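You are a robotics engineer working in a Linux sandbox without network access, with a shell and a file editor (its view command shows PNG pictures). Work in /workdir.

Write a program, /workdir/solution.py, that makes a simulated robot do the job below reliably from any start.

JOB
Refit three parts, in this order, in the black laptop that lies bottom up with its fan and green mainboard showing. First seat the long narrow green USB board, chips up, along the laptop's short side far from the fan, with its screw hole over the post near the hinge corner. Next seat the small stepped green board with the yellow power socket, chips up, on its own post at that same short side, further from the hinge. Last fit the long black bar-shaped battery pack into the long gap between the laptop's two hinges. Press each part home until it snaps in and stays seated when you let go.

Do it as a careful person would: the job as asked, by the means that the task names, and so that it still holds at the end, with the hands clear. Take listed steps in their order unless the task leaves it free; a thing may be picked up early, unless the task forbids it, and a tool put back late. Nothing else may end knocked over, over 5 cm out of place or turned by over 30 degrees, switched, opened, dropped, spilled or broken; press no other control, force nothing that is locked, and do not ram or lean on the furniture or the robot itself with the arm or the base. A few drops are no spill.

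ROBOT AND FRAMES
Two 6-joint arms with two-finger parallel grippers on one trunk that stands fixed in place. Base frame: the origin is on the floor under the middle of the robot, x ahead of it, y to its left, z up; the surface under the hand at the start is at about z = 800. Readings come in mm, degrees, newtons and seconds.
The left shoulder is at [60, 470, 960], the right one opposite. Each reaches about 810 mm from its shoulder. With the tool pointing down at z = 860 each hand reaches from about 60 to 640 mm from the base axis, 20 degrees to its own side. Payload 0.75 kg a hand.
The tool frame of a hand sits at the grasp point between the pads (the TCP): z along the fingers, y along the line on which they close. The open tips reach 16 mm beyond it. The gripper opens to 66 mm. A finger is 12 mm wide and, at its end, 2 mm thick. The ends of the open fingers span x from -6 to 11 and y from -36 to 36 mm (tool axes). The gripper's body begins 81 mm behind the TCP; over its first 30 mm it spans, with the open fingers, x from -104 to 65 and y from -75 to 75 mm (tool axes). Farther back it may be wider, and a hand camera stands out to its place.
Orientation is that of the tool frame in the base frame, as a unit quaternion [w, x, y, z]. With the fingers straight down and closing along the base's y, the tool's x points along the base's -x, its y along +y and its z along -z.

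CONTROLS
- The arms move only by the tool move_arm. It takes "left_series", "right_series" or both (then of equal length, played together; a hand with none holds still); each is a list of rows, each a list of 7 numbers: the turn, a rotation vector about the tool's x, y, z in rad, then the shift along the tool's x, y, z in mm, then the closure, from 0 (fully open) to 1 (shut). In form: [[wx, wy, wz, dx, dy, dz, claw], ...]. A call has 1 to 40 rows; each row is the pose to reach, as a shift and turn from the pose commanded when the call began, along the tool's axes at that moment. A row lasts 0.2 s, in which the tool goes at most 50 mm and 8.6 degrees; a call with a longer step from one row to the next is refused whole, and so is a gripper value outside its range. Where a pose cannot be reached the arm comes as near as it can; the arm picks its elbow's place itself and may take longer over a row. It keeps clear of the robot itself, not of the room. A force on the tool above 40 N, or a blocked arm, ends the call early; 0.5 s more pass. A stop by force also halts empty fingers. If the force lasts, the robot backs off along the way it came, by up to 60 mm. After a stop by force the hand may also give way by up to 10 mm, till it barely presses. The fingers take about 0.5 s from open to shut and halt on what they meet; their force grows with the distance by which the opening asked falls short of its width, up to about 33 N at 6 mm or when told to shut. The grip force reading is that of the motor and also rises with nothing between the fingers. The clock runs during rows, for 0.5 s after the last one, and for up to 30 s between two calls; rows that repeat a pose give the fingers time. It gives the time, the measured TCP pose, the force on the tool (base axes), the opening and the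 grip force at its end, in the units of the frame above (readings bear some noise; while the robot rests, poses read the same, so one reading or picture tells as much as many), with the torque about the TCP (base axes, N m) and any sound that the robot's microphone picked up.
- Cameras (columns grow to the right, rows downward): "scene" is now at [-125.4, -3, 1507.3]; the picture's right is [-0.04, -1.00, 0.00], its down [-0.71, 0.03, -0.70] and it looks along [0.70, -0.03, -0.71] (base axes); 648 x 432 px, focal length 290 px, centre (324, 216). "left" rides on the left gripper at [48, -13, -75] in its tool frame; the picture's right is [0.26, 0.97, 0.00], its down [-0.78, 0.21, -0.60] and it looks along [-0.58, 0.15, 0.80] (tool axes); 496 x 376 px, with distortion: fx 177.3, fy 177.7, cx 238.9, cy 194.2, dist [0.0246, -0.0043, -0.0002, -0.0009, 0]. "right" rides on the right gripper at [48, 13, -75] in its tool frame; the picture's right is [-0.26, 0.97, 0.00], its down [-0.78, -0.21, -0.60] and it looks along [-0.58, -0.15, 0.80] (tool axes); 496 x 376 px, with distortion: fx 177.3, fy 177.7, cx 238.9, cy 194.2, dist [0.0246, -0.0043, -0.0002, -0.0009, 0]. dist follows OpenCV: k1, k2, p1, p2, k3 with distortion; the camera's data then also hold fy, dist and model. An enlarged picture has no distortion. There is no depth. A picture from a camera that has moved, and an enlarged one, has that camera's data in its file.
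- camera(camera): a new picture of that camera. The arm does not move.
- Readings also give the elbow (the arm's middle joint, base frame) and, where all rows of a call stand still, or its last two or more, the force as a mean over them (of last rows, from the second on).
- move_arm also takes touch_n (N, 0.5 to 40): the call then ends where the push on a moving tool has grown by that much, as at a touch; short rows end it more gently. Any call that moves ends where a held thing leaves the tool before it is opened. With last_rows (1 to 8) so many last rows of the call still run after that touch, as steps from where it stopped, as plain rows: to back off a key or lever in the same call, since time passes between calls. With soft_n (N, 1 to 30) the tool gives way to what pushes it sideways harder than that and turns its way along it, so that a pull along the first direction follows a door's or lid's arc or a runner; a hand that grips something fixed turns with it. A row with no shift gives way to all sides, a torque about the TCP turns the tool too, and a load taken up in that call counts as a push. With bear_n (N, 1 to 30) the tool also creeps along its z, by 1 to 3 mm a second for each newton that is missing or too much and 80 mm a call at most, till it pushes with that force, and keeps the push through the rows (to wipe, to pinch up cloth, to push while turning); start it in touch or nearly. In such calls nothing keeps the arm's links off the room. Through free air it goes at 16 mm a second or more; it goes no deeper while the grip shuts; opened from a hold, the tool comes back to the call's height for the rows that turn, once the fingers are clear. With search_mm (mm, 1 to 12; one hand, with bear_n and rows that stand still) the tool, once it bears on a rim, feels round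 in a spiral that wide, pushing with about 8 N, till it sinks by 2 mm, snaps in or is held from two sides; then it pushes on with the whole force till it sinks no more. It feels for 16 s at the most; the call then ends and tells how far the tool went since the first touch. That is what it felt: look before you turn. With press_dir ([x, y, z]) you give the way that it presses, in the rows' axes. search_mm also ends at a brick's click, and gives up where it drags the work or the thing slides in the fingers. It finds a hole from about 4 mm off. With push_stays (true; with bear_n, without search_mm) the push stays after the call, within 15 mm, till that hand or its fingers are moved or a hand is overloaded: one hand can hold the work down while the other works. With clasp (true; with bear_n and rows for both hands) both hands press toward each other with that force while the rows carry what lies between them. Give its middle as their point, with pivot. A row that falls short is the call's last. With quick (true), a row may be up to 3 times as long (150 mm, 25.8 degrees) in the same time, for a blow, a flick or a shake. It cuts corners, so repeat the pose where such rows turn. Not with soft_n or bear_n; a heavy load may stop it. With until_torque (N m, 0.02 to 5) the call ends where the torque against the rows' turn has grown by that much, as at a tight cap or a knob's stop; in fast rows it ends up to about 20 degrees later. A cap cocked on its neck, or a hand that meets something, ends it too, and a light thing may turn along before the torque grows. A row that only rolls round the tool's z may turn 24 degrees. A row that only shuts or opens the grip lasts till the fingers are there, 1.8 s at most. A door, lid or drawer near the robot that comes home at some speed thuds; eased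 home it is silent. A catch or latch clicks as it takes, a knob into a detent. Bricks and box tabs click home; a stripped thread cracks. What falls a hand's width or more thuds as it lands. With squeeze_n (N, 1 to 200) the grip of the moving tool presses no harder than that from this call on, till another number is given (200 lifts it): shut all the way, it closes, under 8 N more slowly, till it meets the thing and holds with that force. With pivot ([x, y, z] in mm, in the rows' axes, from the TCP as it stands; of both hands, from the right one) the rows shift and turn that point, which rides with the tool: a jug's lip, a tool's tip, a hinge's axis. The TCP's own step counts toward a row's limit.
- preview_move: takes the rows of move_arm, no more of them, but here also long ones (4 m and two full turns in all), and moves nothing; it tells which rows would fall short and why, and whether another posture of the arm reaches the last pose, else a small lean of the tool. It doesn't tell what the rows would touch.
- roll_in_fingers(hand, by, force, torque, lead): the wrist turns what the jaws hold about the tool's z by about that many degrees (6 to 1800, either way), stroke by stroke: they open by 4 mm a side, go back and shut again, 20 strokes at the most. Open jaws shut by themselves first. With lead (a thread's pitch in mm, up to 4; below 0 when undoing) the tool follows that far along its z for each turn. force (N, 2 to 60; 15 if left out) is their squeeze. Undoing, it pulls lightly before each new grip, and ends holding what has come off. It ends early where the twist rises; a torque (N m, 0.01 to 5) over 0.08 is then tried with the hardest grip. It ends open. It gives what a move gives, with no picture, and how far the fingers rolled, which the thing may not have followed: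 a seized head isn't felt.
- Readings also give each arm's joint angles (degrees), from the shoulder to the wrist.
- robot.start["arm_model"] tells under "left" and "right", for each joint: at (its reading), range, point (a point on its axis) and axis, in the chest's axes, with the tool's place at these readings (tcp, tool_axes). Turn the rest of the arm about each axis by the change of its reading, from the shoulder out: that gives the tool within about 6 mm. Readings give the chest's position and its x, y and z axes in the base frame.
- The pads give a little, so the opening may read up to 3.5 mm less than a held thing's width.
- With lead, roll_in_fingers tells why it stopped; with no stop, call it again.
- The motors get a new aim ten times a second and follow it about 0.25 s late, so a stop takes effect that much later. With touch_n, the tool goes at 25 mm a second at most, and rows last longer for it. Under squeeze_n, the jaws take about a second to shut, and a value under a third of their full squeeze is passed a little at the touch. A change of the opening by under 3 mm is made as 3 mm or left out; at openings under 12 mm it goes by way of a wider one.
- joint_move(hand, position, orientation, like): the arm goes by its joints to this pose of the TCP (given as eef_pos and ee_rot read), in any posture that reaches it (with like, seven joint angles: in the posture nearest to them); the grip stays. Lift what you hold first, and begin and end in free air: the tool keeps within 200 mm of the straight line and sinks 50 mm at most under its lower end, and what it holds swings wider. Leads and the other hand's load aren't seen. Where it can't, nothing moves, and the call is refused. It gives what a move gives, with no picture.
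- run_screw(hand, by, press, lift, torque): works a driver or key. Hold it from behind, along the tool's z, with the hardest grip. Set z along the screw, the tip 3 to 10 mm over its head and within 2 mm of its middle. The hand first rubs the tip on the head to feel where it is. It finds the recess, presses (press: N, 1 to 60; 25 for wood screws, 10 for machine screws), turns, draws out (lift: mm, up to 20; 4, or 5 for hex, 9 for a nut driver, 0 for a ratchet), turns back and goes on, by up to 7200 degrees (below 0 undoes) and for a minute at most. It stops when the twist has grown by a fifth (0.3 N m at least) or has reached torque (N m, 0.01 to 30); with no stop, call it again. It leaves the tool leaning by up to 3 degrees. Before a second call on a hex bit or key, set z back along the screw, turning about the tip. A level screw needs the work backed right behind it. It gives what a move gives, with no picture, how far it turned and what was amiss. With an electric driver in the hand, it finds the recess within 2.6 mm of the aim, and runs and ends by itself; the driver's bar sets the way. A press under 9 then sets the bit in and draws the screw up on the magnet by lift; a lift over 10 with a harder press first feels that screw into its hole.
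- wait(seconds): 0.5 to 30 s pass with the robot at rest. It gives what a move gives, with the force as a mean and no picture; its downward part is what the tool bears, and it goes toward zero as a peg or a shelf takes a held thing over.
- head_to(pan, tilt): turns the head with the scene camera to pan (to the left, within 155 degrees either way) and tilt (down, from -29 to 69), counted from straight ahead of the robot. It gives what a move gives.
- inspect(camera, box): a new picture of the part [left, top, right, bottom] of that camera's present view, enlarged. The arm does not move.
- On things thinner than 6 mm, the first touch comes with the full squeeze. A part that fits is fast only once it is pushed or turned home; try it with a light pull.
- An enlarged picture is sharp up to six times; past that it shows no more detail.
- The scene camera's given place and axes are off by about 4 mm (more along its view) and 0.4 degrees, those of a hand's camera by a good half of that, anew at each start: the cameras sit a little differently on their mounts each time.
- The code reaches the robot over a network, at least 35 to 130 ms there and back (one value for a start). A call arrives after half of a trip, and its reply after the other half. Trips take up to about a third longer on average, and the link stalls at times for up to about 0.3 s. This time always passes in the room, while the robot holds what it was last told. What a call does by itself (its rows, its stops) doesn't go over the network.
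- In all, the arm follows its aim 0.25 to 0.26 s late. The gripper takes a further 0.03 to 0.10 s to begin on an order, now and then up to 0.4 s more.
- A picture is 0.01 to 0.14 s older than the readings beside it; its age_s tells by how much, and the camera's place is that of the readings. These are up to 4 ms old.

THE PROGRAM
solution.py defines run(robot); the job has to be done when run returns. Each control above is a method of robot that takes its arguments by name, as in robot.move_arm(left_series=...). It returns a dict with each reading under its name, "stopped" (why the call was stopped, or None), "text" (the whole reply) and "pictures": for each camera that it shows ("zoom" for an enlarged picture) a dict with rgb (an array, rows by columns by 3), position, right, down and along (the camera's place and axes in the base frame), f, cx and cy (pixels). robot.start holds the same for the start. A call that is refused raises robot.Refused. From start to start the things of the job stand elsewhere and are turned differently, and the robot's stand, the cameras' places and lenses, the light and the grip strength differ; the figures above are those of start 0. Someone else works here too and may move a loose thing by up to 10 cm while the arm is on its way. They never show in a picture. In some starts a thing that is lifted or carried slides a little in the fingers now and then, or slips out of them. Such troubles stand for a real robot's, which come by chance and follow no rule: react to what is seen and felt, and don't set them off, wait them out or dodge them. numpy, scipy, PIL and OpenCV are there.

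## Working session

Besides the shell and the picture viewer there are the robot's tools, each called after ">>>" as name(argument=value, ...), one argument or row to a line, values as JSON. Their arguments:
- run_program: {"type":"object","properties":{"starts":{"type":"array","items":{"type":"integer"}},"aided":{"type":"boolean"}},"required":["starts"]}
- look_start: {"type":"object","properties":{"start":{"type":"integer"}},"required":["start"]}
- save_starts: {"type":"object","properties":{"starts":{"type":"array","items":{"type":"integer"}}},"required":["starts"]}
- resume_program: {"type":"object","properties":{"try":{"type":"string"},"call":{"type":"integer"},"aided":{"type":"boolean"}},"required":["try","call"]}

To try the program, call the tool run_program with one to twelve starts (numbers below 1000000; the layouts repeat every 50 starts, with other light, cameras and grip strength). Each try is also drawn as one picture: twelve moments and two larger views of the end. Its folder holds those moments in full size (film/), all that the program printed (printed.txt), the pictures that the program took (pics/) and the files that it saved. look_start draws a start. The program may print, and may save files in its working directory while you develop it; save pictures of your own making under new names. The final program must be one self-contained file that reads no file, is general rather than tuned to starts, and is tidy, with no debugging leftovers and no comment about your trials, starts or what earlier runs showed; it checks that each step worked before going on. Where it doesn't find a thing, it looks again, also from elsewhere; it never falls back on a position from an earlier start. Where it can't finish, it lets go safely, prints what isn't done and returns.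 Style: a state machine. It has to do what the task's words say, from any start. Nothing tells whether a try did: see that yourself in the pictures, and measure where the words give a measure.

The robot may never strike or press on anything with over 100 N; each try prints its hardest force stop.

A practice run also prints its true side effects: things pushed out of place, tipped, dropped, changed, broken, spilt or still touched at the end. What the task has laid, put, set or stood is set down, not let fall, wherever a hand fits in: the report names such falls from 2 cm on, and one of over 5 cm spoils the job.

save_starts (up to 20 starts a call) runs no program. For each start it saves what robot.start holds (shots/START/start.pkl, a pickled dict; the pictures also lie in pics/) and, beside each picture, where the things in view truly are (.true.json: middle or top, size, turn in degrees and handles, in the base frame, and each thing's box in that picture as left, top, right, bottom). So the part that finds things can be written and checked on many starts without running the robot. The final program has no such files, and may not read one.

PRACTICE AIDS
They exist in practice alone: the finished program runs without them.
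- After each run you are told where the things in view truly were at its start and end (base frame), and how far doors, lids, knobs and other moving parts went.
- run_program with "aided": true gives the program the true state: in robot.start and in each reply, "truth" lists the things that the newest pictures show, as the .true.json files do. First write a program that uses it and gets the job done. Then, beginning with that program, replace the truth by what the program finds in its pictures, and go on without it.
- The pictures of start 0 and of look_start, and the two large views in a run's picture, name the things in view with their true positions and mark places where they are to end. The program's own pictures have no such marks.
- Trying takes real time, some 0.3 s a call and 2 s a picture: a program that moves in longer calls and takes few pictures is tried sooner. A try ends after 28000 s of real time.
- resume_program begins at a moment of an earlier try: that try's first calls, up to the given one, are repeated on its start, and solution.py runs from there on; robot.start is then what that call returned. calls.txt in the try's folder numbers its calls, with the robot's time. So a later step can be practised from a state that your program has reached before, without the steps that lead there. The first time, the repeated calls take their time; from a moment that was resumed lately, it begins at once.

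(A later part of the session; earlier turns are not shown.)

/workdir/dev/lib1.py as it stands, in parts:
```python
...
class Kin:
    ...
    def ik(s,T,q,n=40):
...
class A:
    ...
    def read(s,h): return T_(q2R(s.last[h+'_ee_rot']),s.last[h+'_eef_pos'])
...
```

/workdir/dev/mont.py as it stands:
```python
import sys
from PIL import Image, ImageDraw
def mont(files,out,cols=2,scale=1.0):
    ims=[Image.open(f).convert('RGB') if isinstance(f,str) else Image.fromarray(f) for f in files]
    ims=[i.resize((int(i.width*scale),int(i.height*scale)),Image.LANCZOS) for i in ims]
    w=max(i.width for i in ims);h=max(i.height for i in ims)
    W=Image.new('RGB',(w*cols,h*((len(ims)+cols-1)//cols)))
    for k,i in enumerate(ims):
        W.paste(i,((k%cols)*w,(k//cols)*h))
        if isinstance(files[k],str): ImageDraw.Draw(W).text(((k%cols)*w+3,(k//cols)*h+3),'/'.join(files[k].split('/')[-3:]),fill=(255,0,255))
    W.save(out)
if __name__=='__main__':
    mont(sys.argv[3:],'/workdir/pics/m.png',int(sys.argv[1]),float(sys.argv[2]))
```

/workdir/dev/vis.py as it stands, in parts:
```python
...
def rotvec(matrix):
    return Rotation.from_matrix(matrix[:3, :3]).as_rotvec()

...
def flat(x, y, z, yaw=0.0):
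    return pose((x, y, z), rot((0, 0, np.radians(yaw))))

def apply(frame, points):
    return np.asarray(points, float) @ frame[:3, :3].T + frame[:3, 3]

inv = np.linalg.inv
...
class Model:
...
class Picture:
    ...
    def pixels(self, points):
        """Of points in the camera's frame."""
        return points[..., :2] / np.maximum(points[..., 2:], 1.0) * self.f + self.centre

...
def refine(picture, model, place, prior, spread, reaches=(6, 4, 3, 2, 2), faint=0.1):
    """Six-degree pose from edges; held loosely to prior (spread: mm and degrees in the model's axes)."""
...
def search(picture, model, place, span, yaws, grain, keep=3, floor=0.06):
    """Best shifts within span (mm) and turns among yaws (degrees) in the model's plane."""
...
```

>>> run_program(
  starts=[5],
  aided=true,
)

```text
start 5: the program ran to its end; ended at 169 s after 195 calls; force stops 0; side effects: none; picture: runs/005_start5/film.png
truly, at the start (base frame, mm): opened laptop middle [461.0, 73.0, 814.0], turned -101.0 degrees; laptop battery pack middle [283.0, 150.0, 809.0], turned -90.0 degrees; usb board middle [410.0, -149.0, 803.0], turned -90.0 degrees; cooling fan middle [449.0, 189.0, 814.0], turned to -0.0 degrees (shut 0.0, open 360.0); laptop lid middle [469.0, 71.0, 803.0], turned to -0.0 degrees (shut 0.0, open 135.0); power jack board middle [529.0, -142.0, 803.0], turned -90.0 degrees; clock battery middle [543.0, 224.0, 819.0], turned -101.0 degrees; wireless card middle [612.0, -298.0, 801.0], turned -78.0 degrees
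truly, at the end (base frame, mm): opened laptop middle [461.0, 73.0, 814.0], turned -101.0 degrees; black aerial lead middle [442.0, -24.0, 811.0]; grey aerial lead middle [447.0, -28.0, 811.0]; grey aerial plug middle [467.0, 21.0, 811.0], turned -69.0 degrees; black aerial plug middle [460.0, 26.0, 811.0], turned -76.0 degrees; usb board middle [410.0, -149.0, 803.0], turned -90.0 degrees; power jack board middle [529.0, -142.0, 803.0], turned -90.0 degrees; laptop lid middle [469.0, 71.0, 803.0], turned to -0.0 degrees (shut 0.0, open 135.0); cooling fan middle [449.0, 189.0, 814.0], turned to -0.0 degrees (shut 0.0, open 360.0); laptop battery pack middle [283.0, 150.0, 809.0], turned -90.0 degrees; clock battery middle [543.0, 224.0, 819.0], turned -101.0 degrees; wireless card middle [612.0, -298.0, 801.0], turned -78.0 degrees; dust brush middle [585.0, 675.0, 808.0], turned -86.0 degrees
truly, parts that move: cooling fan turns from 0 (shut) to 360 (open) degrees: -0 at the start, -0 to -0 on the way, -0 at the end; laptop lid turns from 0 (shut) to 135 (open) degrees: -0 at the start, -0 to -0 on the way, -0 at the end; old laptop lid turns from 0 (shut) to 130 (open) degrees: -0 at the start, -0 to -0 on the way, -0 at the end; left top drawer slides from 0 (shut) to 360 (open) mm: 0 at the start, 0 to 0 on the way, 0 at the end; right top drawer slides from 0 (shut) to 340 (open) mm: 0 at the start, 0 to 0 on the way, 0 at the end
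e 
right cmd [ 660. -330.  930.] err [-1.8  1.9 -0.6] rot [ 0.8  0.2 -0.1] F [-10.4, -2.4, 0.7] w 33.0 None 
right cmd [ 660. -330.  930.] err [-1.8  1.9 -0.9] rot [ 0.7  0.3 -0.2] F [-3.6, -1.1, 0.5] w 20.0 None 
right cmd [ 660. -330.  930.] err [-1.7  2.2 -0.9] rot [ 0.8  0.3 -0.1] F [-12.4, -3.7, 0.3] w 0.0 None 
right cmd [ 660. -330.  930.] err [-1.6  2.1 -0.9] rot [ 0.8  0.3 -0.1] F [-0.2, -0.3, 0.3] w 66.0 None 
right cmd [ 300. -380. 1000.] err [ 2.  -0.9 -2.7] rot [ 0.3  0.2 -0.1] F [13.7, 3.5, 1.5] w 66.0 None 
left cmd [275. 150. 920.] err [-0.4  2.2  2.5] rot [-0.5 -0.5  0.3] F [-7.1, 13.2, -2.9] w 66.0 None 
left cmd [275. 190. 870.] err [ 1.5 -3.1  4. ] rot [-0.7 -0.6 -0. ] F [3.4, -5.7, 3.5] w 66.0 None 
left cmd [275. 140. 870.] err [-0.8  1.1  2.3] rot [-0.5 -0.3  0.2] F [-7.3, 11.6, -0.9] w 66.0 None 
left cmd [275.  80. 870.] err [0.6 2.1 3.2] rot [-0.3 -0.3 -0. ] F [-8.4, 16.1, -0.7] w 66.0 None 
left cmd [275.  90. 870.] err [-1.  -1.4 -6.9] rot [ 0.8  0.7 -0.1] F [9.4, -12.9, -4.4] w 66.0 None 
left cmd [275. 210. 870.] err [-0.9 -0.1  3.9] rot [-0.8 -0.2  0.3] F [-7.0, 11.1, -0.4] w 66.0 None 
left cmd [275. 150. 880.] err [ 1.4  0.5 -5.9] rot [ 0.9  0.4 -0.2] F [9.8, -12.9, -2.6] w 66.0 None 
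left cmd [275. 150. 880.] err [ 0.4  1.3 -5.1] rot [0.9 0.2 0.6] F [4.9, -6.5, -2.9] w 66.0 None 
left cmd [295. 100. 870.] err [-1.2  0.7  3.6] rot [-0.2 -0.3 -0.7] F [-8.1, 8.4, 1.6] w 66.0 None 
left cmd [295. 150. 870.] err [-0.1 -1.8 -7.6] rot [ 0.7  0.7 -0.1] F [11.5, -13.6, -3.1] w 66.0 None 
left cmd [295. 210. 870.] err [-1.1 -1.8 -4.9] rot [ 0.3  0.7 -0.2] F [11.7, -11.2, -2.9] w 66.0 None 
left cmd [295. 210. 880.] err [ 1.   0.1 -4. ] rot [0.4 0.3 0.2] F [9.6, -12.1, -2.6] w 66.0 None 
left cmd [295.  90. 880.] err [0.7 2.8 3.4] rot [-0.1 -0.4 -0. ] F [-6.2, 16.1, -1.6] w 66.0 None 
left cmd [275. 150. 850.] err [ 0.8 -2.  -3.1] rot [0.2 0.1 0.1] F [7.0, -11.9, -2.3] w 66.0 None 
left cmd [275. 150. 828.] err [ 2.6 -3.9  6.7] rot [-0.8 -0.6  0.2] F [2.7, -1.3, 5.5] w 66.0 None 
left cmd [283. 150. 950.] err [ -2.2   1.7 -10.9] rot [1.1 0.8 0.2] F [-1.7, 1.8, -9.3] w 66.0 None 
left cmd [ 300.  420. 1000.] err [ 1.4 -0.1 -1. ] rot [-0.7  0.  -0.3] F [12.5, -4.0, 2.9] w 66.0 None 
right cmd [424.5 -62.5 875. ] err [ 0.2 -1.2  4.7] rot [ 0.3 -0.2 -0.1] F [-11.1, -16.8, 0.2] w 66.0 None 
right hand would fall short: row 1 (row 1: the arm is stretched; short by 150.0 mm and 0.0 degrees; no clear posture reaches the last pose from here)
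```

```bash
cd /workdir; cat > dev/shapes.py <<'E'
TABS = (109.4, 92.4, 76.4, 58.5, 40.5, 25.5, 11.5, -5.5, -22.4, -42.4, -60.4, -78.4, -96.4, -111.4)
LAPTOP_SHAPES = [
    # metal plates with their holes, slots and tape
    ("path", "light", 10.1, -87.2, -146, -87.2, -164.4, -15.1, -164.4, -15.1, -131),
    ("path", "light", 10.1, -15.15, -125, -15.2, -30),
    ("path", "light", 10.1, 44.8, -109, 44.8, -38.2, 0.6, -38.2, 0.65, -118),
    ("path", "light", 10.1, 18, -122.35, 44.8, -122.35),
    ("path", "light", 10.2, 46, -142.8, 55.85, -142.3, 55.85, -136.1, -0.3, -136.15, -0.3, -164.35, 10.9, -164.35,
     10.9, -156.35, 19.7, -156.35, 19.7, -164.35, 33.85, -164.35, 33.85, -146),
    ("path", "light", 10.2, 46, -121.35, 55.85, -121.3, 55.85, -110.15, 46, -110.1),
    *[("disc", "dark", 10.3, x, y, 1.5) for x, y in ((25.8, -159.25), (5.8, -159.25), (50.75, -139.2), (50.75, -114.25))],
    *[("box", "dark", 10.05, x - 3.3, x + 3.3, y - 1.2, y + 1.2)
      for x in (-35.25, -53.7, -72.2) for y in (-56.4, -75.35, -94.35, -113.3)],
    *[("disc", "dark", 10.2, x, y, 1.25) for x in (-35.2, -72.2) for y in (-65.9, -103.8)],
    ("box", "dark", 10.1, -83.2, -80.4, 40.65, 52.35),
    ("box", "dark", 10.6, 31.65, 38.2, -121.3, -115.1),
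    ("box", "dark", 11.2, -48.15, -40.2, -133.25, -121.35),
    ("path", "dark", 10.2, 16.8, -97.8, 24.25, -114.45, 30, -111.9, 22.1, -94.25),
    # the row of tabs along the battery gap
    *[("disc", "dark", 10.4, -88.25, y, 1.45) for y in TABS],
    *[("path", "light", 10.5, -90.8, y + 2.5, -90.8, y - 2.5) for y in TABS],
    *[("path", "light", 10.05, -85.3, a - 5, -85.3, b + 5) for a, b in zip(TABS, TABS[1:])],
    # stickers, hinge plate, posts
    ("loop", "light", 9.7, 96.4, -150.3, 79.8, -151.15, 79.6, -146.9, 59.35, -147.95, 59.85, -157.5, 73.9, -156.8,
     74.1, -161.05, 96.9, -159.85),
    ("loop", "light", 9.8, 79.8, -64.65, 69.85, -65.5, 71.65, -85.75, 81.55, -84.9),
    ("box", "light", 17.15, -99.6, -84.5, -141.85, -123.4),
    ("disc", "light", 11.3, -6.25, -151.25, 1.3),
    *[("disc", "light", z, x, y, 1.95) for x, y, z in (
        (-78.15, -142.35, 12.5), (-101.15, -156.35, 12.5), (-4.75, -159.25, 12.5), (9.8, -149.75, 14.4),
        (16.8, -164.75, 10.25), (40.75, -143.85, 14.4), (70.75, -115.2, 16.9))],
    # mainboard and fan
    *[("disc", "light", 13.7, *disc) for disc in (
        (-44.85, 55.05, 2.85), (-47.8, 3.55, 2.85), (81.4, -2.35, 4.45), (34.45, 80.55, 2.85), (-70.8, 62, 3.1),
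        (-22.4, 68.05, 3.05), (16.15, -3.4, 4.3), (-72.75, -18.4, 2.85))],
    *[("box", "light", 15.35, *box) for box in (
        (-66.45, -58.3, 61.7, 66.2), (-71.6, -62.95, -10.05, -5.95), (-25.4, -5.2, -6.9, -2))],
    ("loop", "light", 13.8, 39.2, 68.5, 27.2, 68.85, 25.9, 25.65, 37.7, 25.15),
    ("loop", "light", 13.8, 51.1, 58.45, 41.5, 57.8, 44.85, 10.65, 54.35, 11.3),
    ("box", "light", 13.7, 28.35, 37.85, -7, 21.25),
    ("disc", "dark", 18.8, -33.5, 110.95, 23.55),
]
USB_SHAPES = [
    ("disc", "light", 1.0, 0, 0, 3.45), ("disc", "dark", 1.0, 0, 0, 1.1),
    ("disc", "light", 1.0, 73.5, -16.85, 4.25), ("disc", "dark", 1.0, 73.5, -16.85, 1.05),
    ("box", "light", 1.75, 68.5, 75.65, -11.85, -5.65),
    ("path", "light", 1.1, 57, -20.95, 66.15, -20.9, 69, -13.8, 66.15, -11.75, 66.1, -5.7, 55.7, -5.75),
    ("loop", "light", 1.0, -0.8, 4.95, -4.15, 6.6, -4.2, 3.3),
    ("box", "light", 2.75, 7.35, 21.15, 0, 6.05), ("box", "light", 2.75, 23, 30.45, 0, 6.05),
    ("path", "light", 1.0, 10, -23.7, 32.4, -23.65, 32.4, -17),
    ("path", "light", 1.0, 31.6, -17, 31.6, -22.8, 10, -22.85),
    ("box", "light", 5.5, -16, -1.85, -26.65, -12.15),
    ("box", "light", 1.8, -25.8, -22.6, -15.1, -12.9), ("box", "light", 1.8, -22.7, -21.35, -18.5, -16.25),
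    ("box", "light", 1.55, -18.7, -16.45, -8.5, -6.65),
    ("path", "green", 0.8, 57, -22.1, 78.3, -22, 78.3, -4.55, 37.25, -4.65, 37.15, 8.25, -5.6, 8.1, -5.6, -3.85,
     -32, -3.95, -32.05, -10.15, -28.1, -10.25, -28.05, -22.2, -18, -22.2),
    ("path", "green", 0.8, 0, -24.1, 44, -24.1),
]
JACK_SHAPES = [
    ("disc", "light", 5.35, 0, 0, 2.85), ("disc", "dark", 5.35, 0, 0, 1.1),
    ("disc", "light", 5.3, -31.5, -8.5, 1.95), ("disc", "light", 5.3, -36, -8.5, 1.95),
    ("disc", "light", 5.4, -13.1, -2.5, 1.45),
    ("box", "light", 6.05, -34, -28.5, -16.15, -11.45), ("box", "dark", 6.4, -33.15, -29.35, -15.3, -12.25),
    ("box", "light", 6.25, -3.05, 1.1, -6.45, -2.85),
    ("box", "light", 6.8, -19.2, -10.6, -0.2, 2.75),
    ("box", "warm", 5.8, -38.05, -20.9, -24.1, -19.4),
    ("path", "green", 5.15, -19.8, -18.85, -18, -11.45, -13, -7, 4.05, -7, 4.05, 3.75, -21.1, 3.7, -22.05, -3.35,
     -39.05, -3.4, -38.95, -18.7),
]
E
cat > dev/t8.py <<'E'
import sys,pickle; sys.path.insert(0,'/workdir/dev')
from vis import *; from shapes import *; from kin import Kin
import time
np.set_printoptions(suppress=True,linewidth=190,precision=2)
log=pickle.load(open('runs/005_start5/log.pkl','rb'));st=pickle.load(open('shots/5/start.pkl','rb'));K=Kin(st,'right')
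LAP=Model(LAPTOP_SHAPES,2.0);print(len(LAP.points));TL=flat(461,73,800,-11)
M=None;first=None
for e in log:
    if e['tag'] not in('step','wait'):continue
    p=Picture(e['pic'])
    if M is None:
        t=time.time();c=search(p,LAP,inv(p.camera)@TL,20,np.arange(-6,7,1.),1.0);print([round(x[0],3) for x in c],time.time()-t);M=c[0][1]
        M=refine(p,LAP,M,M,[10]*3+[5]*3,(10,8,6,4)).place
    f=refine(p,LAP,M,M,[10]*3+[5]*3);M=f.place
    tool=TL@inv(M)@inv(p.camera)@e['read']
    qc,_=K.ik(e['cmd'],e['q'])
    if first is None:first=(e['cmd'],e['read'],tool,qc,e['q'])
    d=lambda A,B:np.r_[A[:3,3]-B[:3,3],np.degrees(rotvec(A@inv(B)))]
    print('%.2f'%f.share,'cmd',d(e['cmd'],first[0])[:3].round(1),'read',d(e['read'],first[1])[:3].round(1),'true',d(tool,first[2]).round(1),'qc-q',np.degrees(qc-e['q']).round(1),'q',np.degrees(e['q']-first[4]).round(1))
E
python3 dev/t8.py | sed 's/  */ /g'
```

```text
1260
[0.285, 0.16, 0.143] 0.29030585289001465
0.91 cmd [0. 0. 0.] read [0. 0. 0.] true [0. 0. 0. 0. 0. 0.] qc-q [-0. 0.7 -0.3 0. 0. -0.2] q [0. 0. 0. 0. 0. 0.]
0.91 cmd [1.5 0. 0. ] read [ 1.1 0.8 -0.8] true [ 1.1 0.9 -0.8 -0. -0. 0. ] qc-q [-0.2 0.6 -0.2 0. 0. -0.3] q [ 0. 0.3 -0.4 0. 0.1 -0.1]
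0.92 cmd [3. 0. 0.] read [ 3.2 1.5 -0.8] true [ 3.1 1.5 -0.6 -0. -0.1 0.1] qc-q [-0.1 0.5 0. 0.1 -0.1 -0.2] q [-0.2 0.6 -1. 0. 0.3 -0.4]
0.91 cmd [4.5 0. 0. ] read [ 4.3 0.6 -1.5] true [ 4.2 0.6 -1.3 -0.2 -0.1 -0.1] qc-q [-0.1 0.4 -0.2 0. 0. -0.3] q [-0.3 0.8 -1.1 0.1 0.3 -0.5]
0.92 cmd [6. 0. 0.] read [ 5.5 1.4 -1.4] true [ 5.4 1.5 -1.2 -0.1 -0.2 0.1] qc-q [-0.2 0.4 -0.1 0.1 0.1 -0.4] q [-0.4 1. -1.5 0.1 0.3 -0.6]
0.92 cmd [7.5 0. 0. ] read [ 6.6 1.2 -1.3] true [ 6.6 1.1 -1.4 -0.1 -0.2 0.1] qc-q [-0.2 0.6 -0.3 0.1 0.1 -0.4] q [-0.5 1. -1.7 0.1 0.4 -0.8]
0.92 cmd [6. 0. 0.] read [ 6.8 1.3 -1.2] true [ 6.8 1.1 -1.2 -0.1 -0.2 0.1] qc-q [-0.1 0.3 0.1 0.1 0. -0.2] q [-0.5 1.1 -1.7 0.1 0.4 -0.8]
0.92 cmd [4.5 0. 0. ] read [ 6.7 1.3 -1.4] true [ 6.7 1.2 -1.5 -0. -0.2 0. ] qc-q [ 0.1 0.1 0.4 0. -0.1 -0.1] q [-0.5 1.1 -1.7 0.1 0.4 -0.7]
0.92 cmd [3. 0. 0.] read [ 5.4 2.1 -1.5] true [ 5.2 2.3 -1.3 -0. -0.2 0. ] qc-q [ 0. -0. 0.7 -0. -0.2 -0.1] q [-0.3 1.1 -1.7 0.1 0.4 -0.5]
0.27 cmd [1.5 0. 0. ] read [ 3. 0.8 -4.6] true [ 8.3 -0.6 -4.7 -0.1 0.2 -0.1] qc-q [ 0. -0.2 0.5 -0.1 -0.3 -0.1] q [-0.2 1.1 -1.1 0.1 0.4 -0.3]
0.26 cmd [0. 0. 0.] read [ 0.5 -0.3 -7.7] true [ 9.2 -2.8 -8.6 -0.1 -0.4 0.2] qc-q [ 0.1 -0.4 0.2 -0.1 -0.2 -0.1] q [-0.1 1.1 -0.5 0.1 0.2 -0.1]
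0.26 cmd [-1.5 0. 0. ] read [-0.3 0.3 -8.1] true [11.2 -2.5 -8.7 -0.1 0.5 -0. ] qc-q [ 0. -0.6 0.5 -0. -0.3 -0.1] q [ 0.1 1.1 -0.5 0. 0.2 0.1]
0.27 cmd [-3. 0. 0.] read [-1.2 0.1 -8.9] true [10.1 -2.7 -9.5 -0.4 0.3 0.1] qc-q [ 0.2 -0.8 0.6 -0.1 -0.4 0.1] q [ 0.1 1.1 -0.3 0. 0.2 0.1]
0.17 cmd [-4.5 0. 0. ] read [ -3.4 -0.3 -10.8] true [ 9.9 -6.1 -10.9 1.9 -0. 0.3] qc-q [ 0.1 -0.9 0.6 -0.1 -0.3 -0. ] q [0.3 1.1 0.1 0. 0.1 0.4]
0.15 cmd [-6. 0. 0.] read [ -5.2 -0.9 -12.9] true [ 9.2 -6. -11.7 1.3 -0.8 0.1] qc-q [ 0.1 -1. 0.4 -0.1 -0.3 -0. ] q [ 0.4 1. 0.6 -0.1 0. 0.6]
0.17 cmd [-7.5 0. 0. ] read [ -6.9 0.5 -13. ] true [ 10.6 -5. -11.9 1.1 -0.7 0.1] qc-q [-0. -1.2 0.7 -0.1 -0.3 -0. ] q [ 0.7 1. 0.6 -0.1 -0.1 0.8]
0.18 cmd [-6. 0. 0.] read [ -6.9 0.5 -12.9] true [ 11. -5.7 -11.8 1.7 -0.6 0.1] qc-q [-0.2 -1. 0.4 -0.1 -0.2 -0.2] q [ 0.7 1. 0.6 -0.1 -0.1 0.8]
0.19 cmd [-4.5 0. 0. ] read [ -6.1 0.1 -12.9] true [ 12.5 -6.6 -11.8 1.8 -0.1 0.2] qc-q [-0.2 -0.8 0.1 -0. -0.1 -0.2] q [ 0.6 1. 0.6 -0.1 -0.1 0.6]
0.16 cmd [-3. 0. 0.] read [ -4.4 -0.7 -11.7] true [ 13.1 -6.6 -11.3 1.5 0.4 0.1] qc-q [-0.1 -0.7 -0.1 0. -0.1 -0.2] q [ 0.4 1. 0.4 -0.1 -0.1 0.4]
0.20 cmd [-1.5 0. 0. ] read [-1.8 -0.2 -9.9] true [ 12. -3.5 -10.3 -0.3 0.7 0.3] qc-q [-0.1 -0.5 -0.1 0.1 -0.1 -0.2] q [ 0.2 1. 0.1 -0.1 0. 0.2]
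0.27 cmd [-1.5 1.5 0. ] read [-0.6 1. -7.5] true [10.9 -1.7 -8.1 -0.1 0.4 0.1] qc-q [ 0. -0.2 -0. 0.1 0.1 -0.2] q [ 0.2 1. -0.4 -0.1 0.1 0.2]
0.27 cmd [-1.5 3. 0. ] read [-0.1 2. -5.5] true [11.5 -0.8 -6. 0.1 0.2 0.1] qc-q [ 0.1 0. -0.1 0.1 -0. -0.2] q [ 0.2 1. -0.8 -0.1 0.4 0.2]
0.26 cmd [-1.5 4.5 0. ] read [ 0.4 4.1 -2.7] true [ 9.5 1.6 -3. 0. -0. -0. ] qc-q [ 0.1 0.3 -0.1 0.1 0. -0.2] q [ 0.3 1. -1.3 -0.1 0.6 0.2]
0.26 cmd [-1.5 6. 0. ] read [ 0.9 5. -1.5] true [10.1 2.5 -1.8 0.3 0. 0. ] qc-q [ 0.2 0.4 -0.1 0.2 0. -0.2] q [ 0.3 1.1 -1.7 -0.1 0.8 0.2]
0.26 cmd [-1.5 7.5 0. ] read [-0.1 6.5 -1.2] true [11.5 3.5 -1.8 0.3 0. 0.2] qc-q [ 0.1 0.6 -0.3 0.2 0.1 -0.1] q [ 0.5 1.2 -2. -0.1 1. 0.2]
0.27 cmd [-1.5 9. 0. ] read [ 0. 7.4 -1.2] true [11.5 4.8 -1.9 0.3 -0. 0.2] qc-q [ 0.2 0.7 -0.4 0.1 0.1 -0.1] q [ 0.5 1.4 -2.4 0. 1.2 0.2]
0.27 cmd [-1.5 7.5 0. ] read [ 0. 7.6 -1.2] true [11.4 5. -2. 0.3 -0.1 0.2] qc-q [ 0.1 0.3 0.1 0.1 -0.1 -0.1] q [ 0.5 1.5 -2.4 0. 1.2 0.2]
0.27 cmd [-1.5 6. 0. ] read [-0.2 7. -2.6] true [11.2 4.3 -3.1 0.2 -0.1 0.2] qc-q [ 0. 0. 0.4 0.1 -0.2 -0.2] q [ 0.5 1.5 -2.2 0. 1. 0.2]
0.27 cmd [-1.5 4.5 0. ] read [-0.4 6.9 -3.2] true [10.9 4.1 -3.5 0.1 0. 0.2] qc-q [-0.1 -0.2 0.7 0. -0.4 -0.2] q [ 0.5 1.5 -2.1 0. 1. 0.2]
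0.23 cmd [-1.5 3. 0. ] read [-0.7 4.9 -6. ] true [ 9.5 1.4 -6.5 0.4 -1.1 0.6] qc-q [-0.1 -0.5 0.7 0. -0.4 -0.2] q [ 0.4 1.5 -1.6 0. 0.8 0.2]
0.23 cmd [-1.5 1.5 0. ] read [-0.6 3.3 -7.5] true [ 9.3 -0.4 -7.8 0.4 -1.1 0.5] qc-q [-0.1 -0.7 0.9 -0. -0.4 -0.1] q [ 0.3 1.5 -1.3 0. 0.6 0.1]
0.13 cmd [-1.5 0. 0. ] read [ -1.7 0.9 -11.7] true [ 8.4 -3.6 -9.3 1.4 -1.7 0.5] qc-q [-0.1 -1. 0.5 -0. -0.3 -0.1] q [ 0.2 1.5 -0.5 0. 0.2 0.1]
0.12 cmd [-1.5 -1.5 0. ] read [ -2.4 -0.8 -13.9] true [ 8.2 -7.7 -11.3 3.2 -2.3 0.6] qc-q [-0.2 -1.1 0.5 -0.1 -0.3 -0.1] q [0.2 1.4 0. 0. 0. 0.1]
0.15 cmd [-1.5 -3. 0. ] read [ -2.8 -2. -15.6] true [ 8.7 -10.5 -13.2 4.2 -3. 0.7] qc-q [-0.3 -1.4 0.5 -0.1 -0.4 -0.1] q [ 0.2 1.4 0.4 0. -0.1 0.1]
0.12 cmd [-1.5 -4.5 0. ] read [ -3.2 -4.4 -18.6] true [ 9.4 -11.1 -10.7 4.3 -1. 0.2] qc-q [-0.2 -1.6 0.4 -0.1 -0.3 -0.2] q [ 0. 1.4 1. 0. -0.4 0.1]
0.12 cmd [-1.5 -6. 0. ] read [ -3.5 -5.2 -19.3] true [ 10.4 -12.8 -12.1 5. -0.5 0.2] qc-q [-0.3 -1.9 0.6 -0.1 -0.5 -0.2] q [ 0. 1.4 1.2 0. -0.5 0.1]
0.14 cmd [-1.5 -4.5 0. ] read [ -3.4 -5.3 -19.1] true [ 13.5 -12.9 -12.9 4.5 1.3 -0.3] qc-q [-0.2 -1.5 0.2 -0.1 -0.2 -0.2] q [ 0. 1.3 1.2 0. -0.5 0.1]
0.18 cmd [-1.5 -3. 0. ] read [ -3.3 -5.4 -18.6] true [ 15.7 -13.7 -15.4 4. 1.4 -0.4] qc-q [-0.1 -1.3 -0.3 -0.1 -0. -0.1] q [ 0. 1.3 1.2 0. -0.5 0.1]
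0.16 cmd [-1.5 -1.5 0. ] read [ -2.5 -4.2 -16.7] true [ 16.9 -13.3 -16.6 4. 0.6 0.3] qc-q [ 0. -1. -0.3 -0.1 0. -0.1] q [ 0. 1.3 0.8 0. -0.3 0.1]
0.12 cmd [-1.5 0. 0. ] read [ -1.1 -2.2 -12.8] true [ 18.1 -12.8 -18.8 4. 0.6 0. ] qc-q [ 0.1 -0.8 -0.2 -0. 0. -0.1] q [ 0. 1.3 0.2 0. -0.1 0.1]
0.13 cmd [-1.5 0. 1.5] read [ -1.2 -2.3 -12.5] true [ 16.4 -10.6 -16.7 2.6 0.8 0.1] qc-q [ 0.1 -0.8 -0.2 -0. 0.1 -0.2] q [0. 1.2 0.1 0. 0. 0.1]
0.19 cmd [-1.5 0. 3. ] read [ -1.4 -2.2 -12.4] true [ 16.4 -6.2 -12.9 -0.3 1.7 -0.2] qc-q [ 0.1 -0.9 -0.3 0. 0.1 -0.3] q [0. 1.2 0.1 0. 0.2 0.1]
0.20 cmd [-1.5 0. 4.5] read [ -2.4 -2.1 -11.7] true [ 16.1 -6.5 -12.5 -0.3 2. -0.1] qc-q [ 0. -1. -0.3 0.1 0.1 -0.4] q [0.1 1.2 0. 0. 0.4 0.1]
0.21 cmd [-1.5 0. 6. ] read [ -2.3 -2.2 -10.6] true [ 15.9 -6.7 -11.3 -0.4 1.9 -0.2] qc-q [ 0. -1.1 -0.2 0.1 0. -0.4] q [ 0.1 1.2 -0.2 0. 0.7 0.1]
0.21 cmd [-1.5 0. 7.5] read [ -2.4 -2.2 -10.2] true [ 16.1 -6.9 -11. -0.3 2.1 -0.2] qc-q [ 0. -1.2 -0.3 0.1 0.2 -0.4] q [ 0.1 1.2 -0.3 0. 0.8 0. ]
0.21 cmd [-1.5 0. 9. ] read [-2.2 -1.8 -9. ] true [16. -6. -9.7 -0.6 1.8 -0.2] qc-q [ 0. -1.3 -0.2 0.2 0.1 -0.3] q [ 0.1 1.2 -0.5 0. 1.1 -0.2]
0.21 cmd [-1.5 0. 7.5] read [-2.1 -1.7 -8.7] true [16.2 -6. -9.4 -0.4 1.9 -0. ] qc-q [ 0. -1.1 -0.1 0.1 -0.1 -0.2] q [ 0.1 1.1 -0.5 0. 1.1 -0.2]
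0.21 cmd [-1.5 0. 6. ] read [-2. -1.6 -8.5] true [16.4 -5.9 -9.2 -0.4 1.9 -0.1] qc-q [ 0. -1. 0.1 0.1 -0.3 -0.1] q [ 0.1 1.1 -0.5 0. 1. -0.2]
0.21 cmd [-1.5 0. 4.5] read [-1.8 -1. -8.1] true [16.5 -5.3 -8.8 -0.4 1.8 -0. ] qc-q [ 0. -0.9 0.2 0.1 -0.3 -0.1] q [ 0.1 1.1 -0.5 0. 0.8 -0.2]
0.21 cmd [-1.5 0. 3. ] read [-1.5 -0.5 -8. ] true [17. -4.9 -8.4 -0.1 1.7 0. ] qc-q [ 0. -0.8 0.3 0. -0.4 0. ] q [ 0.1 1.1 -0.5 0. 0.7 -0.2]
0.21 cmd [-1.5 0. 1.5] read [-1.3 -0.4 -8.2] true [17. -4.8 -8.6 0. 1.6 0. ] qc-q [ 0. -0.7 0.4 -0. -0.5 0.1] q [ 0.1 1.1 -0.5 0. 0.6 -0.2]
0.21 cmd [-1.5 0. 0. ] read [-0.8 0.3 -7.9] true [17.6 -4.1 -8.4 0.1 1.6 0. ] qc-q [ 0. -0.6 0.5 -0. -0.5 0.1] q [ 0.1 1.1 -0.5 0. 0.4 -0.1]
0.20 cmd [-1.5 0. -1.5] read [-0.6 0.7 -7.9] true [17.8 -3.6 -8.7 0.3 1.5 0.1] qc-q [ 0. -0.5 0.6 -0.1 -0.5 0.2] q [ 0.1 1.1 -0.5 0. 0.2 -0.1]
0.19 cmd [-1.5 0. -3. ] read [-0.8 0.6 -9.8] true [17.2 -2.9 -9.7 -0.5 0.4 -0. ] qc-q [ 0. -0.4 0.3 -0.1 -0.2 -0. ] q [ 0.1 1.1 -0.1 0. -0.3 0.2]
0.19 cmd [-1.5 0. -4.5] read [ -0.8 0.5 -10. ] true [17.1 -2.9 -9.8 -0.5 0.3 -0.1] qc-q [ 0. -0.3 0.3 -0.1 -0.4 0. ] q [ 0.1 1.1 0. 0. -0.3 0.2]
0.19 cmd [-1.5 0. -6. ] read [ -0.7 1.1 -10.1] true [ 17.4 -2.4 -10. -0.2 0.4 -0.1] qc-q [ 0. -0.1 0.5 -0.1 -0.3 0. ] q [ 0.1 1.1 0. -0.1 -0.6 0.3]
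0.19 cmd [-1.5 0. -4.5] read [ -0.7 1. -10.3] true [ 17.3 -2.6 -10.1 -0.2 0.4 -0.1] qc-q [ 0. -0.3 0.3 -0. -0.1 -0.1] q [ 0.1 1.1 0. -0.1 -0.6 0.3]
0.19 cmd [-1.5 0. -3. ] read [ -0.9 0.9 -10.3] true [ 17.2 -2.6 -10.1 -0.3 0.5 0. ] qc-q [ 0. -0.4 0.2 -0. 0. -0.1] q [ 0.1 1.1 0. -0.1 -0.5 0.3]
0.18 cmd [-1.5 0. -1.5] read [ -0.9 0.3 -10.2] true [ 16.9 -2.8 -10. -0.6 0.2 0. ] qc-q [ 0. -0.5 0.1 0. 0. -0.2] q [ 0.1 1.1 0. -0.1 -0.3 0.3]
0.18 cmd [-1.5 0. 0. ] read [ -0.9 0.2 -10.1] true [ 17. -3. -10. -0.5 0.3 -0. ] qc-q [ 0. -0.6 0.1 0.1 0.1 -0.3] q [ 0.1 1.1 -0.1 -0.1 -0.2 0.3]
0.19 cmd [-1.5 0. 0. ] read [-0.9 0.2 -9.8] true [17. -3.2 -9.8 -0.3 0.5 -0. ] qc-q [ 0. -0.6 0.1 0.1 0.1 -0.3] q [ 0.1 1.1 -0.1 -0.1 -0.2 0.3]
0.19 cmd [-1.5 0. 0. ] read [-0.9 -0.1 -9.5] true [17. -3.5 -9.4 -0.4 0.5 -0. ] qc-q [ 0. -0.6 0.1 0.1 0.1 -0.3] q [ 0.1 1.1 -0.1 -0.1 -0.2 0.3]
0.19 cmd [-1.5 0. 0. ] read [-0.9 -0.1 -9.4] true [17.2 -3.7 -9.4 -0.4 0.6 -0.2] qc-q [ 0. -0.6 0.1 0.1 0. -0.3] q [ 0.1 1.1 -0.1 -0.1 -0.1 0.3]
```

```bash
cd /workdir; python3 - <<'E'
s=open('dev/t8.py').read()
s=s.replace("    f=refine(p,LAP,M,M,[10]*3+[5]*3);M=f.place","    else: M=inv(p.camera)@W\n    f=refine(p,LAP,M,M,[10]*3+[5]*3);M=f.place;W=p.camera@M")
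s=s[:s.index("    print('%.2f'")]+"    rows.append(np.r_[f.share,d(tool,first[2])-d(e['read'],first[1])])\nrows=np.array(rows);print(rows[::5].round(2));print(rows.std(0),np.diff(rows,axis=0).std(0))\n"
s=s.replace("M=None;first=None","M=None;first=None;rows=[]")
open('dev/t8.py','w').write(s)
E
python3 dev/t8.py; python3 - <<'E'
import sys,pickle,numpy as np; sys.path.insert(0,'/workdir/dev')
from mont import mont
log=pickle.load(open('/workdir/runs/005_start5/log.pkl','rb'))
g=lambda a:(255*(a/255)**.55).astype(np.uint8)
F=[e for e in log if e['tag'].startswith('fin')];print([(e['h'],e['w']) for e in F[::2]])
mont([g(F[i]['pic']['rgb']) for i in (10,14,16,18,11,15,17,19)],'/workdir/pics/m.png',4,1)
E
```

```text
1260
[0.285, 0.16, 0.143] 0.2699458599090576
[[ 0.91  0.    0.    0.    0.    0.    0.  ]
 [ 0.92  0.03 -0.14 -0.06 -0.   -0.06  0.02]
 [ 0.89 -0.07  0.24  0.1   0.01 -0.03  0.01]
 [ 0.88  0.04  0.27 -0.23  0.03  0.01  0.02]
 [ 0.9  -0.09  0.24 -0.06  0.02  0.    0.  ]
 [ 0.92 -0.03  0.38 -0.19  0.04 -0.01  0.02]
 [ 0.9  -0.17  0.02  0.16  0.01 -0.01 -0.01]
 [ 0.86 -0.16  0.18  0.02  0.02 -0.03  0.03]
 [ 0.87 -0.01  0.21 -0.03  0.01  0.    0.  ]
 [ 0.88 -0.09  0.21 -0.1   0.   -0.04 -0.01]
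 [ 0.89 -0.14  0.11  0.28 -0.   -0.05  0.01]
 [ 0.89 -0.1   0.1   0.14  0.01 -0.02  0.  ]
 [ 0.89 -0.24  0.32  0.01  0.01 -0.03  0.  ]]
[0.02 0.09 0.14 0.13 0.01 0.02 0.01] [0.01 0.11 0.15 0.15 0.01 0.02 0.01]
[('left', 66.0), ('left', 46.0), ('left', 33.0), ('left', 20.0), ('left', 0.0), ('right', 66.0), ('right', 46.0), ('right', 33.0), ('right', 20.0), ('right', 0.0)]
```

View /workdir/pics/m.png

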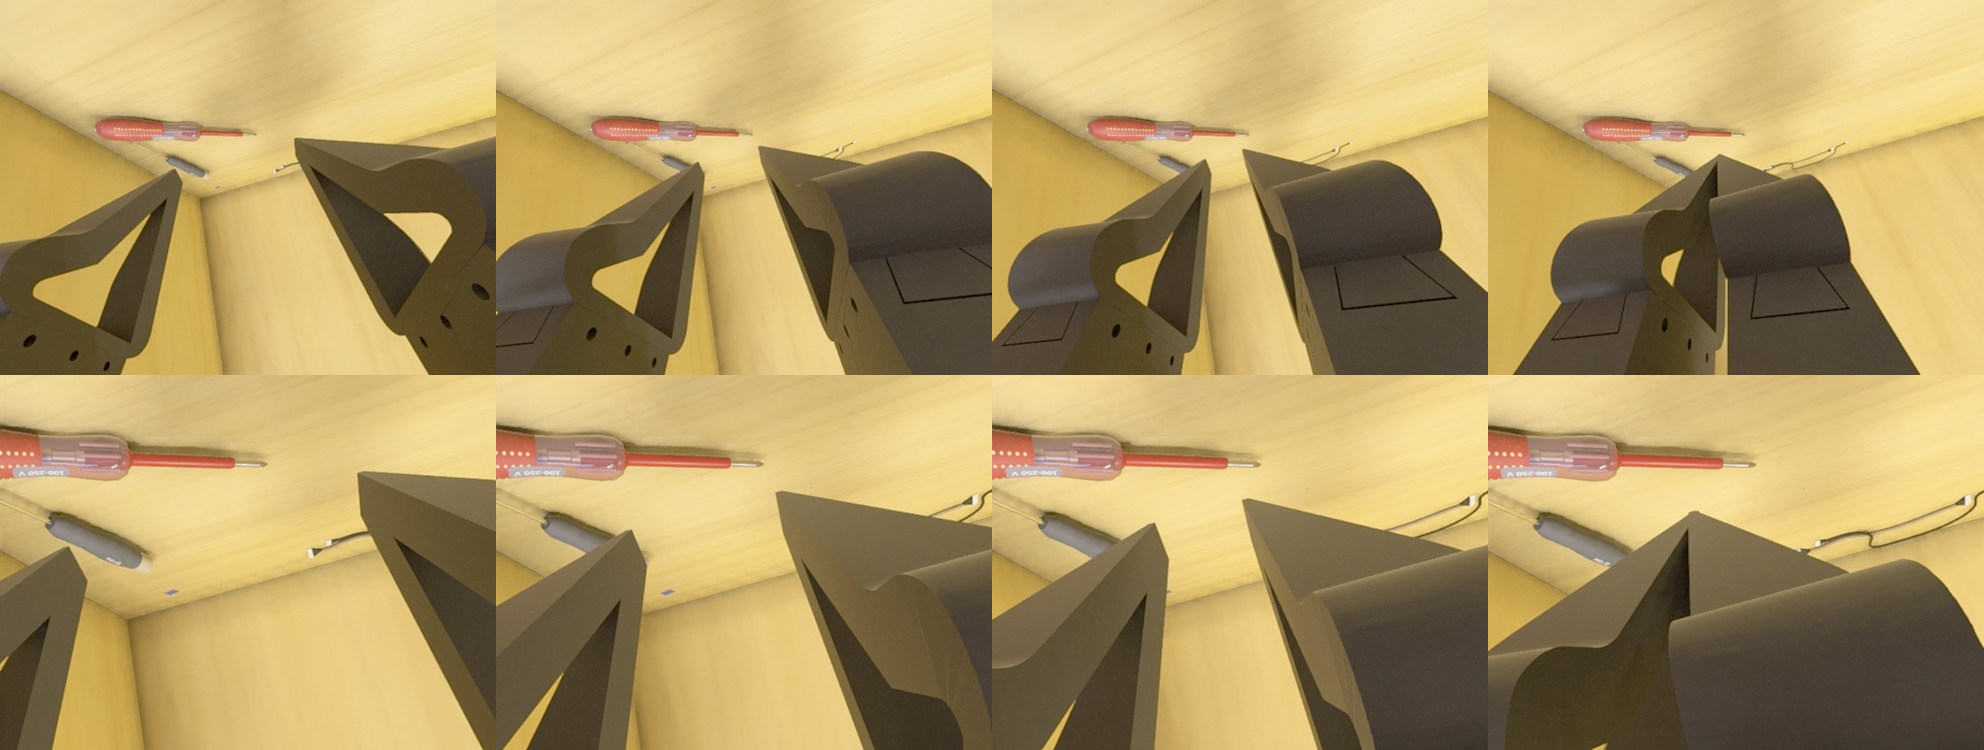

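```bash
cd /workdir; cat > dev/t9.py <<'E'
import sys,pickle; sys.path.insert(0,'/workdir/dev')
from vis import *
from scipy.optimize import least_squares
np.set_printoptions(suppress=True,linewidth=190,precision=2)
log=pickle.load(open('runs/005_start5/log.pkl','rb'))
for h in('right','left'):
  obs={}
  for e in log:
    if e['tag']!='finz' or e['h']!=h or e['w']<10:continue
    p=Picture(e['pic']);C=inv(e['read'])@p.camera
    g=cv2.resize(p.rgb[...,0],None,fx=4,fy=4,interpolation=cv2.INTER_CUBIC);m=(g<(110 if h=='right' else 75)).astype(np.uint8)
    m=cv2.morphologyEx(m,cv2.MORPH_OPEN,np.ones((3,3),np.uint8))
    for side in(-1,1):
        exp=[p.pixels(apply(inv(C),[x,side*e['w']/2,16])) for x in(6,-6)]
        cs,_=cv2.findContours(m,cv2.RETR_EXTERNAL,cv2.CHAIN_APPROX_NONE)
        V=np.vstack([cv2.approxPolyDP(c,3.5,True)[:,0] for c in cs if cv2.contourArea(c)>30000]);V=(V+.5)/4-.5
        near=V[np.minimum(np.linalg.norm(V-exp[0],axis=1),np.linalg.norm(V-exp[1],axis=1))<22]
        print(h,e['w'],side,'exp',np.round(exp,0).tolist(),'found',near.round(1).tolist())
E
python3 dev/t9.py
```

```text
right 66.0 -1 exp [[82.0, 176.0], [103.0, 216.0]] found [[68.4, 171.4], [62.6, 172.4], [84.6, 223.6], [93.6, 226.9], [97.1, 230.6], [108.4, 234.9], [106.6, 232.1], [84.9, 221.4], [86.9, 204.9], [79.9, 171.4], [100.1, 182.9]]
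right 66.0 1 exp [[366.0, 107.0], [369.0, 156.0]] found [[358.4, 97.6], [357.4, 102.1], [360.4, 139.6], [367.4, 154.9], [353.6, 161.9], [368.4, 159.1], [371.6, 161.4], [369.9, 96.4]]
right 46.0 -1 exp [[121.0, 166.0], [140.0, 208.0]] found [[124.9, 197.1], [133.9, 192.4], [136.9, 190.9], [126.6, 163.1]]
right 46.0 1 exp [[319.0, 118.0], [325.0, 166.0]] found [[310.1, 109.9], [315.6, 150.6], [323.1, 167.9], [323.4, 173.4], [326.6, 176.1], [319.6, 108.6]]
right 33.0 -1 exp [[148.0, 160.0], [165.0, 202.0]] found [[150.4, 190.1], [135.1, 154.9], [129.1, 155.9]]
right 33.0 1 exp [[289.0, 125.0], [298.0, 172.0]] found [[289.4, 116.4], [284.1, 116.1], [279.6, 117.9], [288.1, 160.4]]
right 20.0 -1 exp [[176.0, 153.0], [191.0, 196.0]] found [[176.1, 184.1], [162.6, 148.9], [156.1, 149.1]]
right 20.0 1 exp [[261.0, 132.0], [272.0, 178.0]] found [[257.1, 123.6], [250.4, 125.1], [261.1, 169.9]]
left 66.0 -1 exp [[83.0, 110.0], [79.0, 159.0]] found [[80.4, 88.1], [78.4, 131.1]]
left 66.0 1 exp [[366.0, 179.0], [345.0, 220.0]] found [[372.6, 160.1], [369.9, 160.1], [355.4, 188.6], [354.1, 189.9], [355.9, 212.1], [355.6, 217.6], [357.4, 219.6]]
left 46.0 -1 exp [[131.0, 121.0], [124.0, 168.0]] found [[108.4, 175.4], [109.9, 174.6], [123.9, 180.1], [147.6, 129.6], [143.9, 113.1], [141.9, 110.4]]
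left 46.0 1 exp [[329.0, 170.0], [310.0, 211.0]] found [[339.1, 152.4], [330.1, 149.9]]
left 33.0 -1 exp [[160.0, 128.0], [151.0, 174.0]] found [[137.4, 185.6], [138.9, 183.6], [141.6, 183.9], [147.9, 165.6], [150.6, 164.9], [150.1, 162.1], [159.4, 192.6], [140.9, 189.1], [169.9, 176.4], [169.1, 177.4], [172.9, 178.4], [163.9, 177.6], [166.4, 187.6], [163.4, 186.6], [163.4, 180.6], [162.1, 177.6], [159.6, 176.1], [158.1, 165.4], [157.1, 165.9], [155.9, 163.6], [156.1, 159.6], [154.9, 160.1], [155.9, 157.9], [154.1, 157.6], [157.1, 115.4], [158.9, 114.4], [158.9, 106.9], [155.6, 106.6]]
left 33.0 1 exp [[302.0, 163.0], [285.0, 205.0]] found [[311.4, 145.9], [303.4, 143.6], [290.9, 199.1], [287.4, 200.6], [290.9, 201.9]]
left 20.0 -1 exp [[189.0, 135.0], [179.0, 181.0]] found [[209.4, 142.4], [207.6, 141.1], [207.9, 136.1], [207.1, 134.4], [206.1, 131.9], [204.1, 133.1], [203.4, 130.1], [197.1, 126.9], [193.6, 127.1], [190.6, 129.1], [190.9, 131.6], [193.1, 133.4], [192.9, 136.6], [195.6, 138.4], [194.9, 139.4], [185.1, 137.4], [183.9, 135.6], [187.9, 114.6]]
left 20.0 1 exp [[275.0, 156.0], [259.0, 199.0]] found [[281.9, 137.9], [275.6, 137.1], [270.9, 151.6], [268.6, 153.6]]
```

```bash
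cd /workdir; cat > dev/t9.py <<'E'
import sys,pickle; sys.path.insert(0,'/workdir/dev')
from vis import *
from scipy.optimize import least_squares
np.set_printoptions(suppress=True,linewidth=190,precision=2)
log=pickle.load(open('runs/005_start5/log.pkl','rb'))
e=[e for e in log if e['tag']=='finz' and e['h']=='right'][0];p=Picture(e['pic']);C=inv(e['read'])@p.camera
print(C)
A={(66,-1):(68.4,171.4),(66,1):(358.4,98.6),(33,-1):(135.1,154.9),(33,1):(279.6,117.9),(20,-1):(162.6,148.9),(20,1):(250.4,125.1)}
B={(66,-1):(86.9,204.9),(66,1):(360.4,139.6),(33,-1):(150.4,190.1),(33,1):(288.1,160.4),(20,-1):(176.1,184.1)}
O={(66,-1):(62.6,172.4),(33,-1):(129.1,155.9),(20,-1):(156.1,149.1),(20,1):(257.1,123.6),(33,1):(284.1,116.1)}
TOP={(66,-1):(0,211),(33,-1):(0,240),(20,-1):(0,255),(66,1):(496,104),(33,1):(496,149),(20,1):(466,174)}
FAR={(66,-1):(56,375),(33,-1):(126,375),(20,-1):(161,375),(66,1):(487,375),(33,1):(381,375),(20,1):(338,375)}
def res(v):
    d=v[:3];a=np.r_[v[3],v[4],16];b=np.r_[-v[3],v[5],v[6]];o=v[7:10];t=np.r_[v[10:12],-10];f=np.r_[v[12:14],-10]
    px=lambda P,k:p.pixels(apply(inv(C),np.array([P[0],k[1]*(k[0]/2+P[1]),P[2]])+d))
    r=[]
    for D,P in((A,a),(B,b),(O,o)):
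        for k,u in D.items():r+=list(px(P,k)-u)
    for D,P,Q in((TOP,o,t),(FAR,b,f)):
        for k,u in D.items():
            x,y=px(P,k),px(Q,k);n=np.array([y[1]-x[1],x[0]-y[0]]);r.append(.5*(np.array(u)-x)@n/np.linalg.norm(n))
    return np.r_[r,(b[2]-16)*.3,(o[2]-16)*.3]
s=least_squares(res,[0,0,0,6,0,0,16,6,2,16,14,12,-7,0]);print(s.x,np.abs(s.fun).max(),s.fun.std())
E
python3 dev/t9.py;  python3 - <<'E'
import sys,pickle,numpy as np; sys.path.insert(0,'/workdir/dev')
from mont import mont
log=pickle.load(open('/workdir/runs/005_start5/log.pkl','rb'))
g=lambda a:(255*(a/255)**.7).astype(np.uint8)
F=[e for e in log if e['tag']=='bat'];print(len(F))
mont([g(F[i]['pic']['rgb']) for i in (0,1,2,3,4,5,6,8,9,11,13,14)],'/workdir/pics/m.png',4,.9)
E
```

```text
[[ -0.25  -0.78  -0.58  47.27]
 [  0.97  -0.21  -0.15  12.69]
 [ -0.    -0.6    0.8  -75.53]
 [  0.     0.     0.     1.  ]]
[  3.74  -1.79  -1.29   4.87   0.11   0.01  15.98   5.09   1.38  15.76   7.46  18.75 -17.77   4.27] 3.14115887983516 0.9837573983504901
15
```

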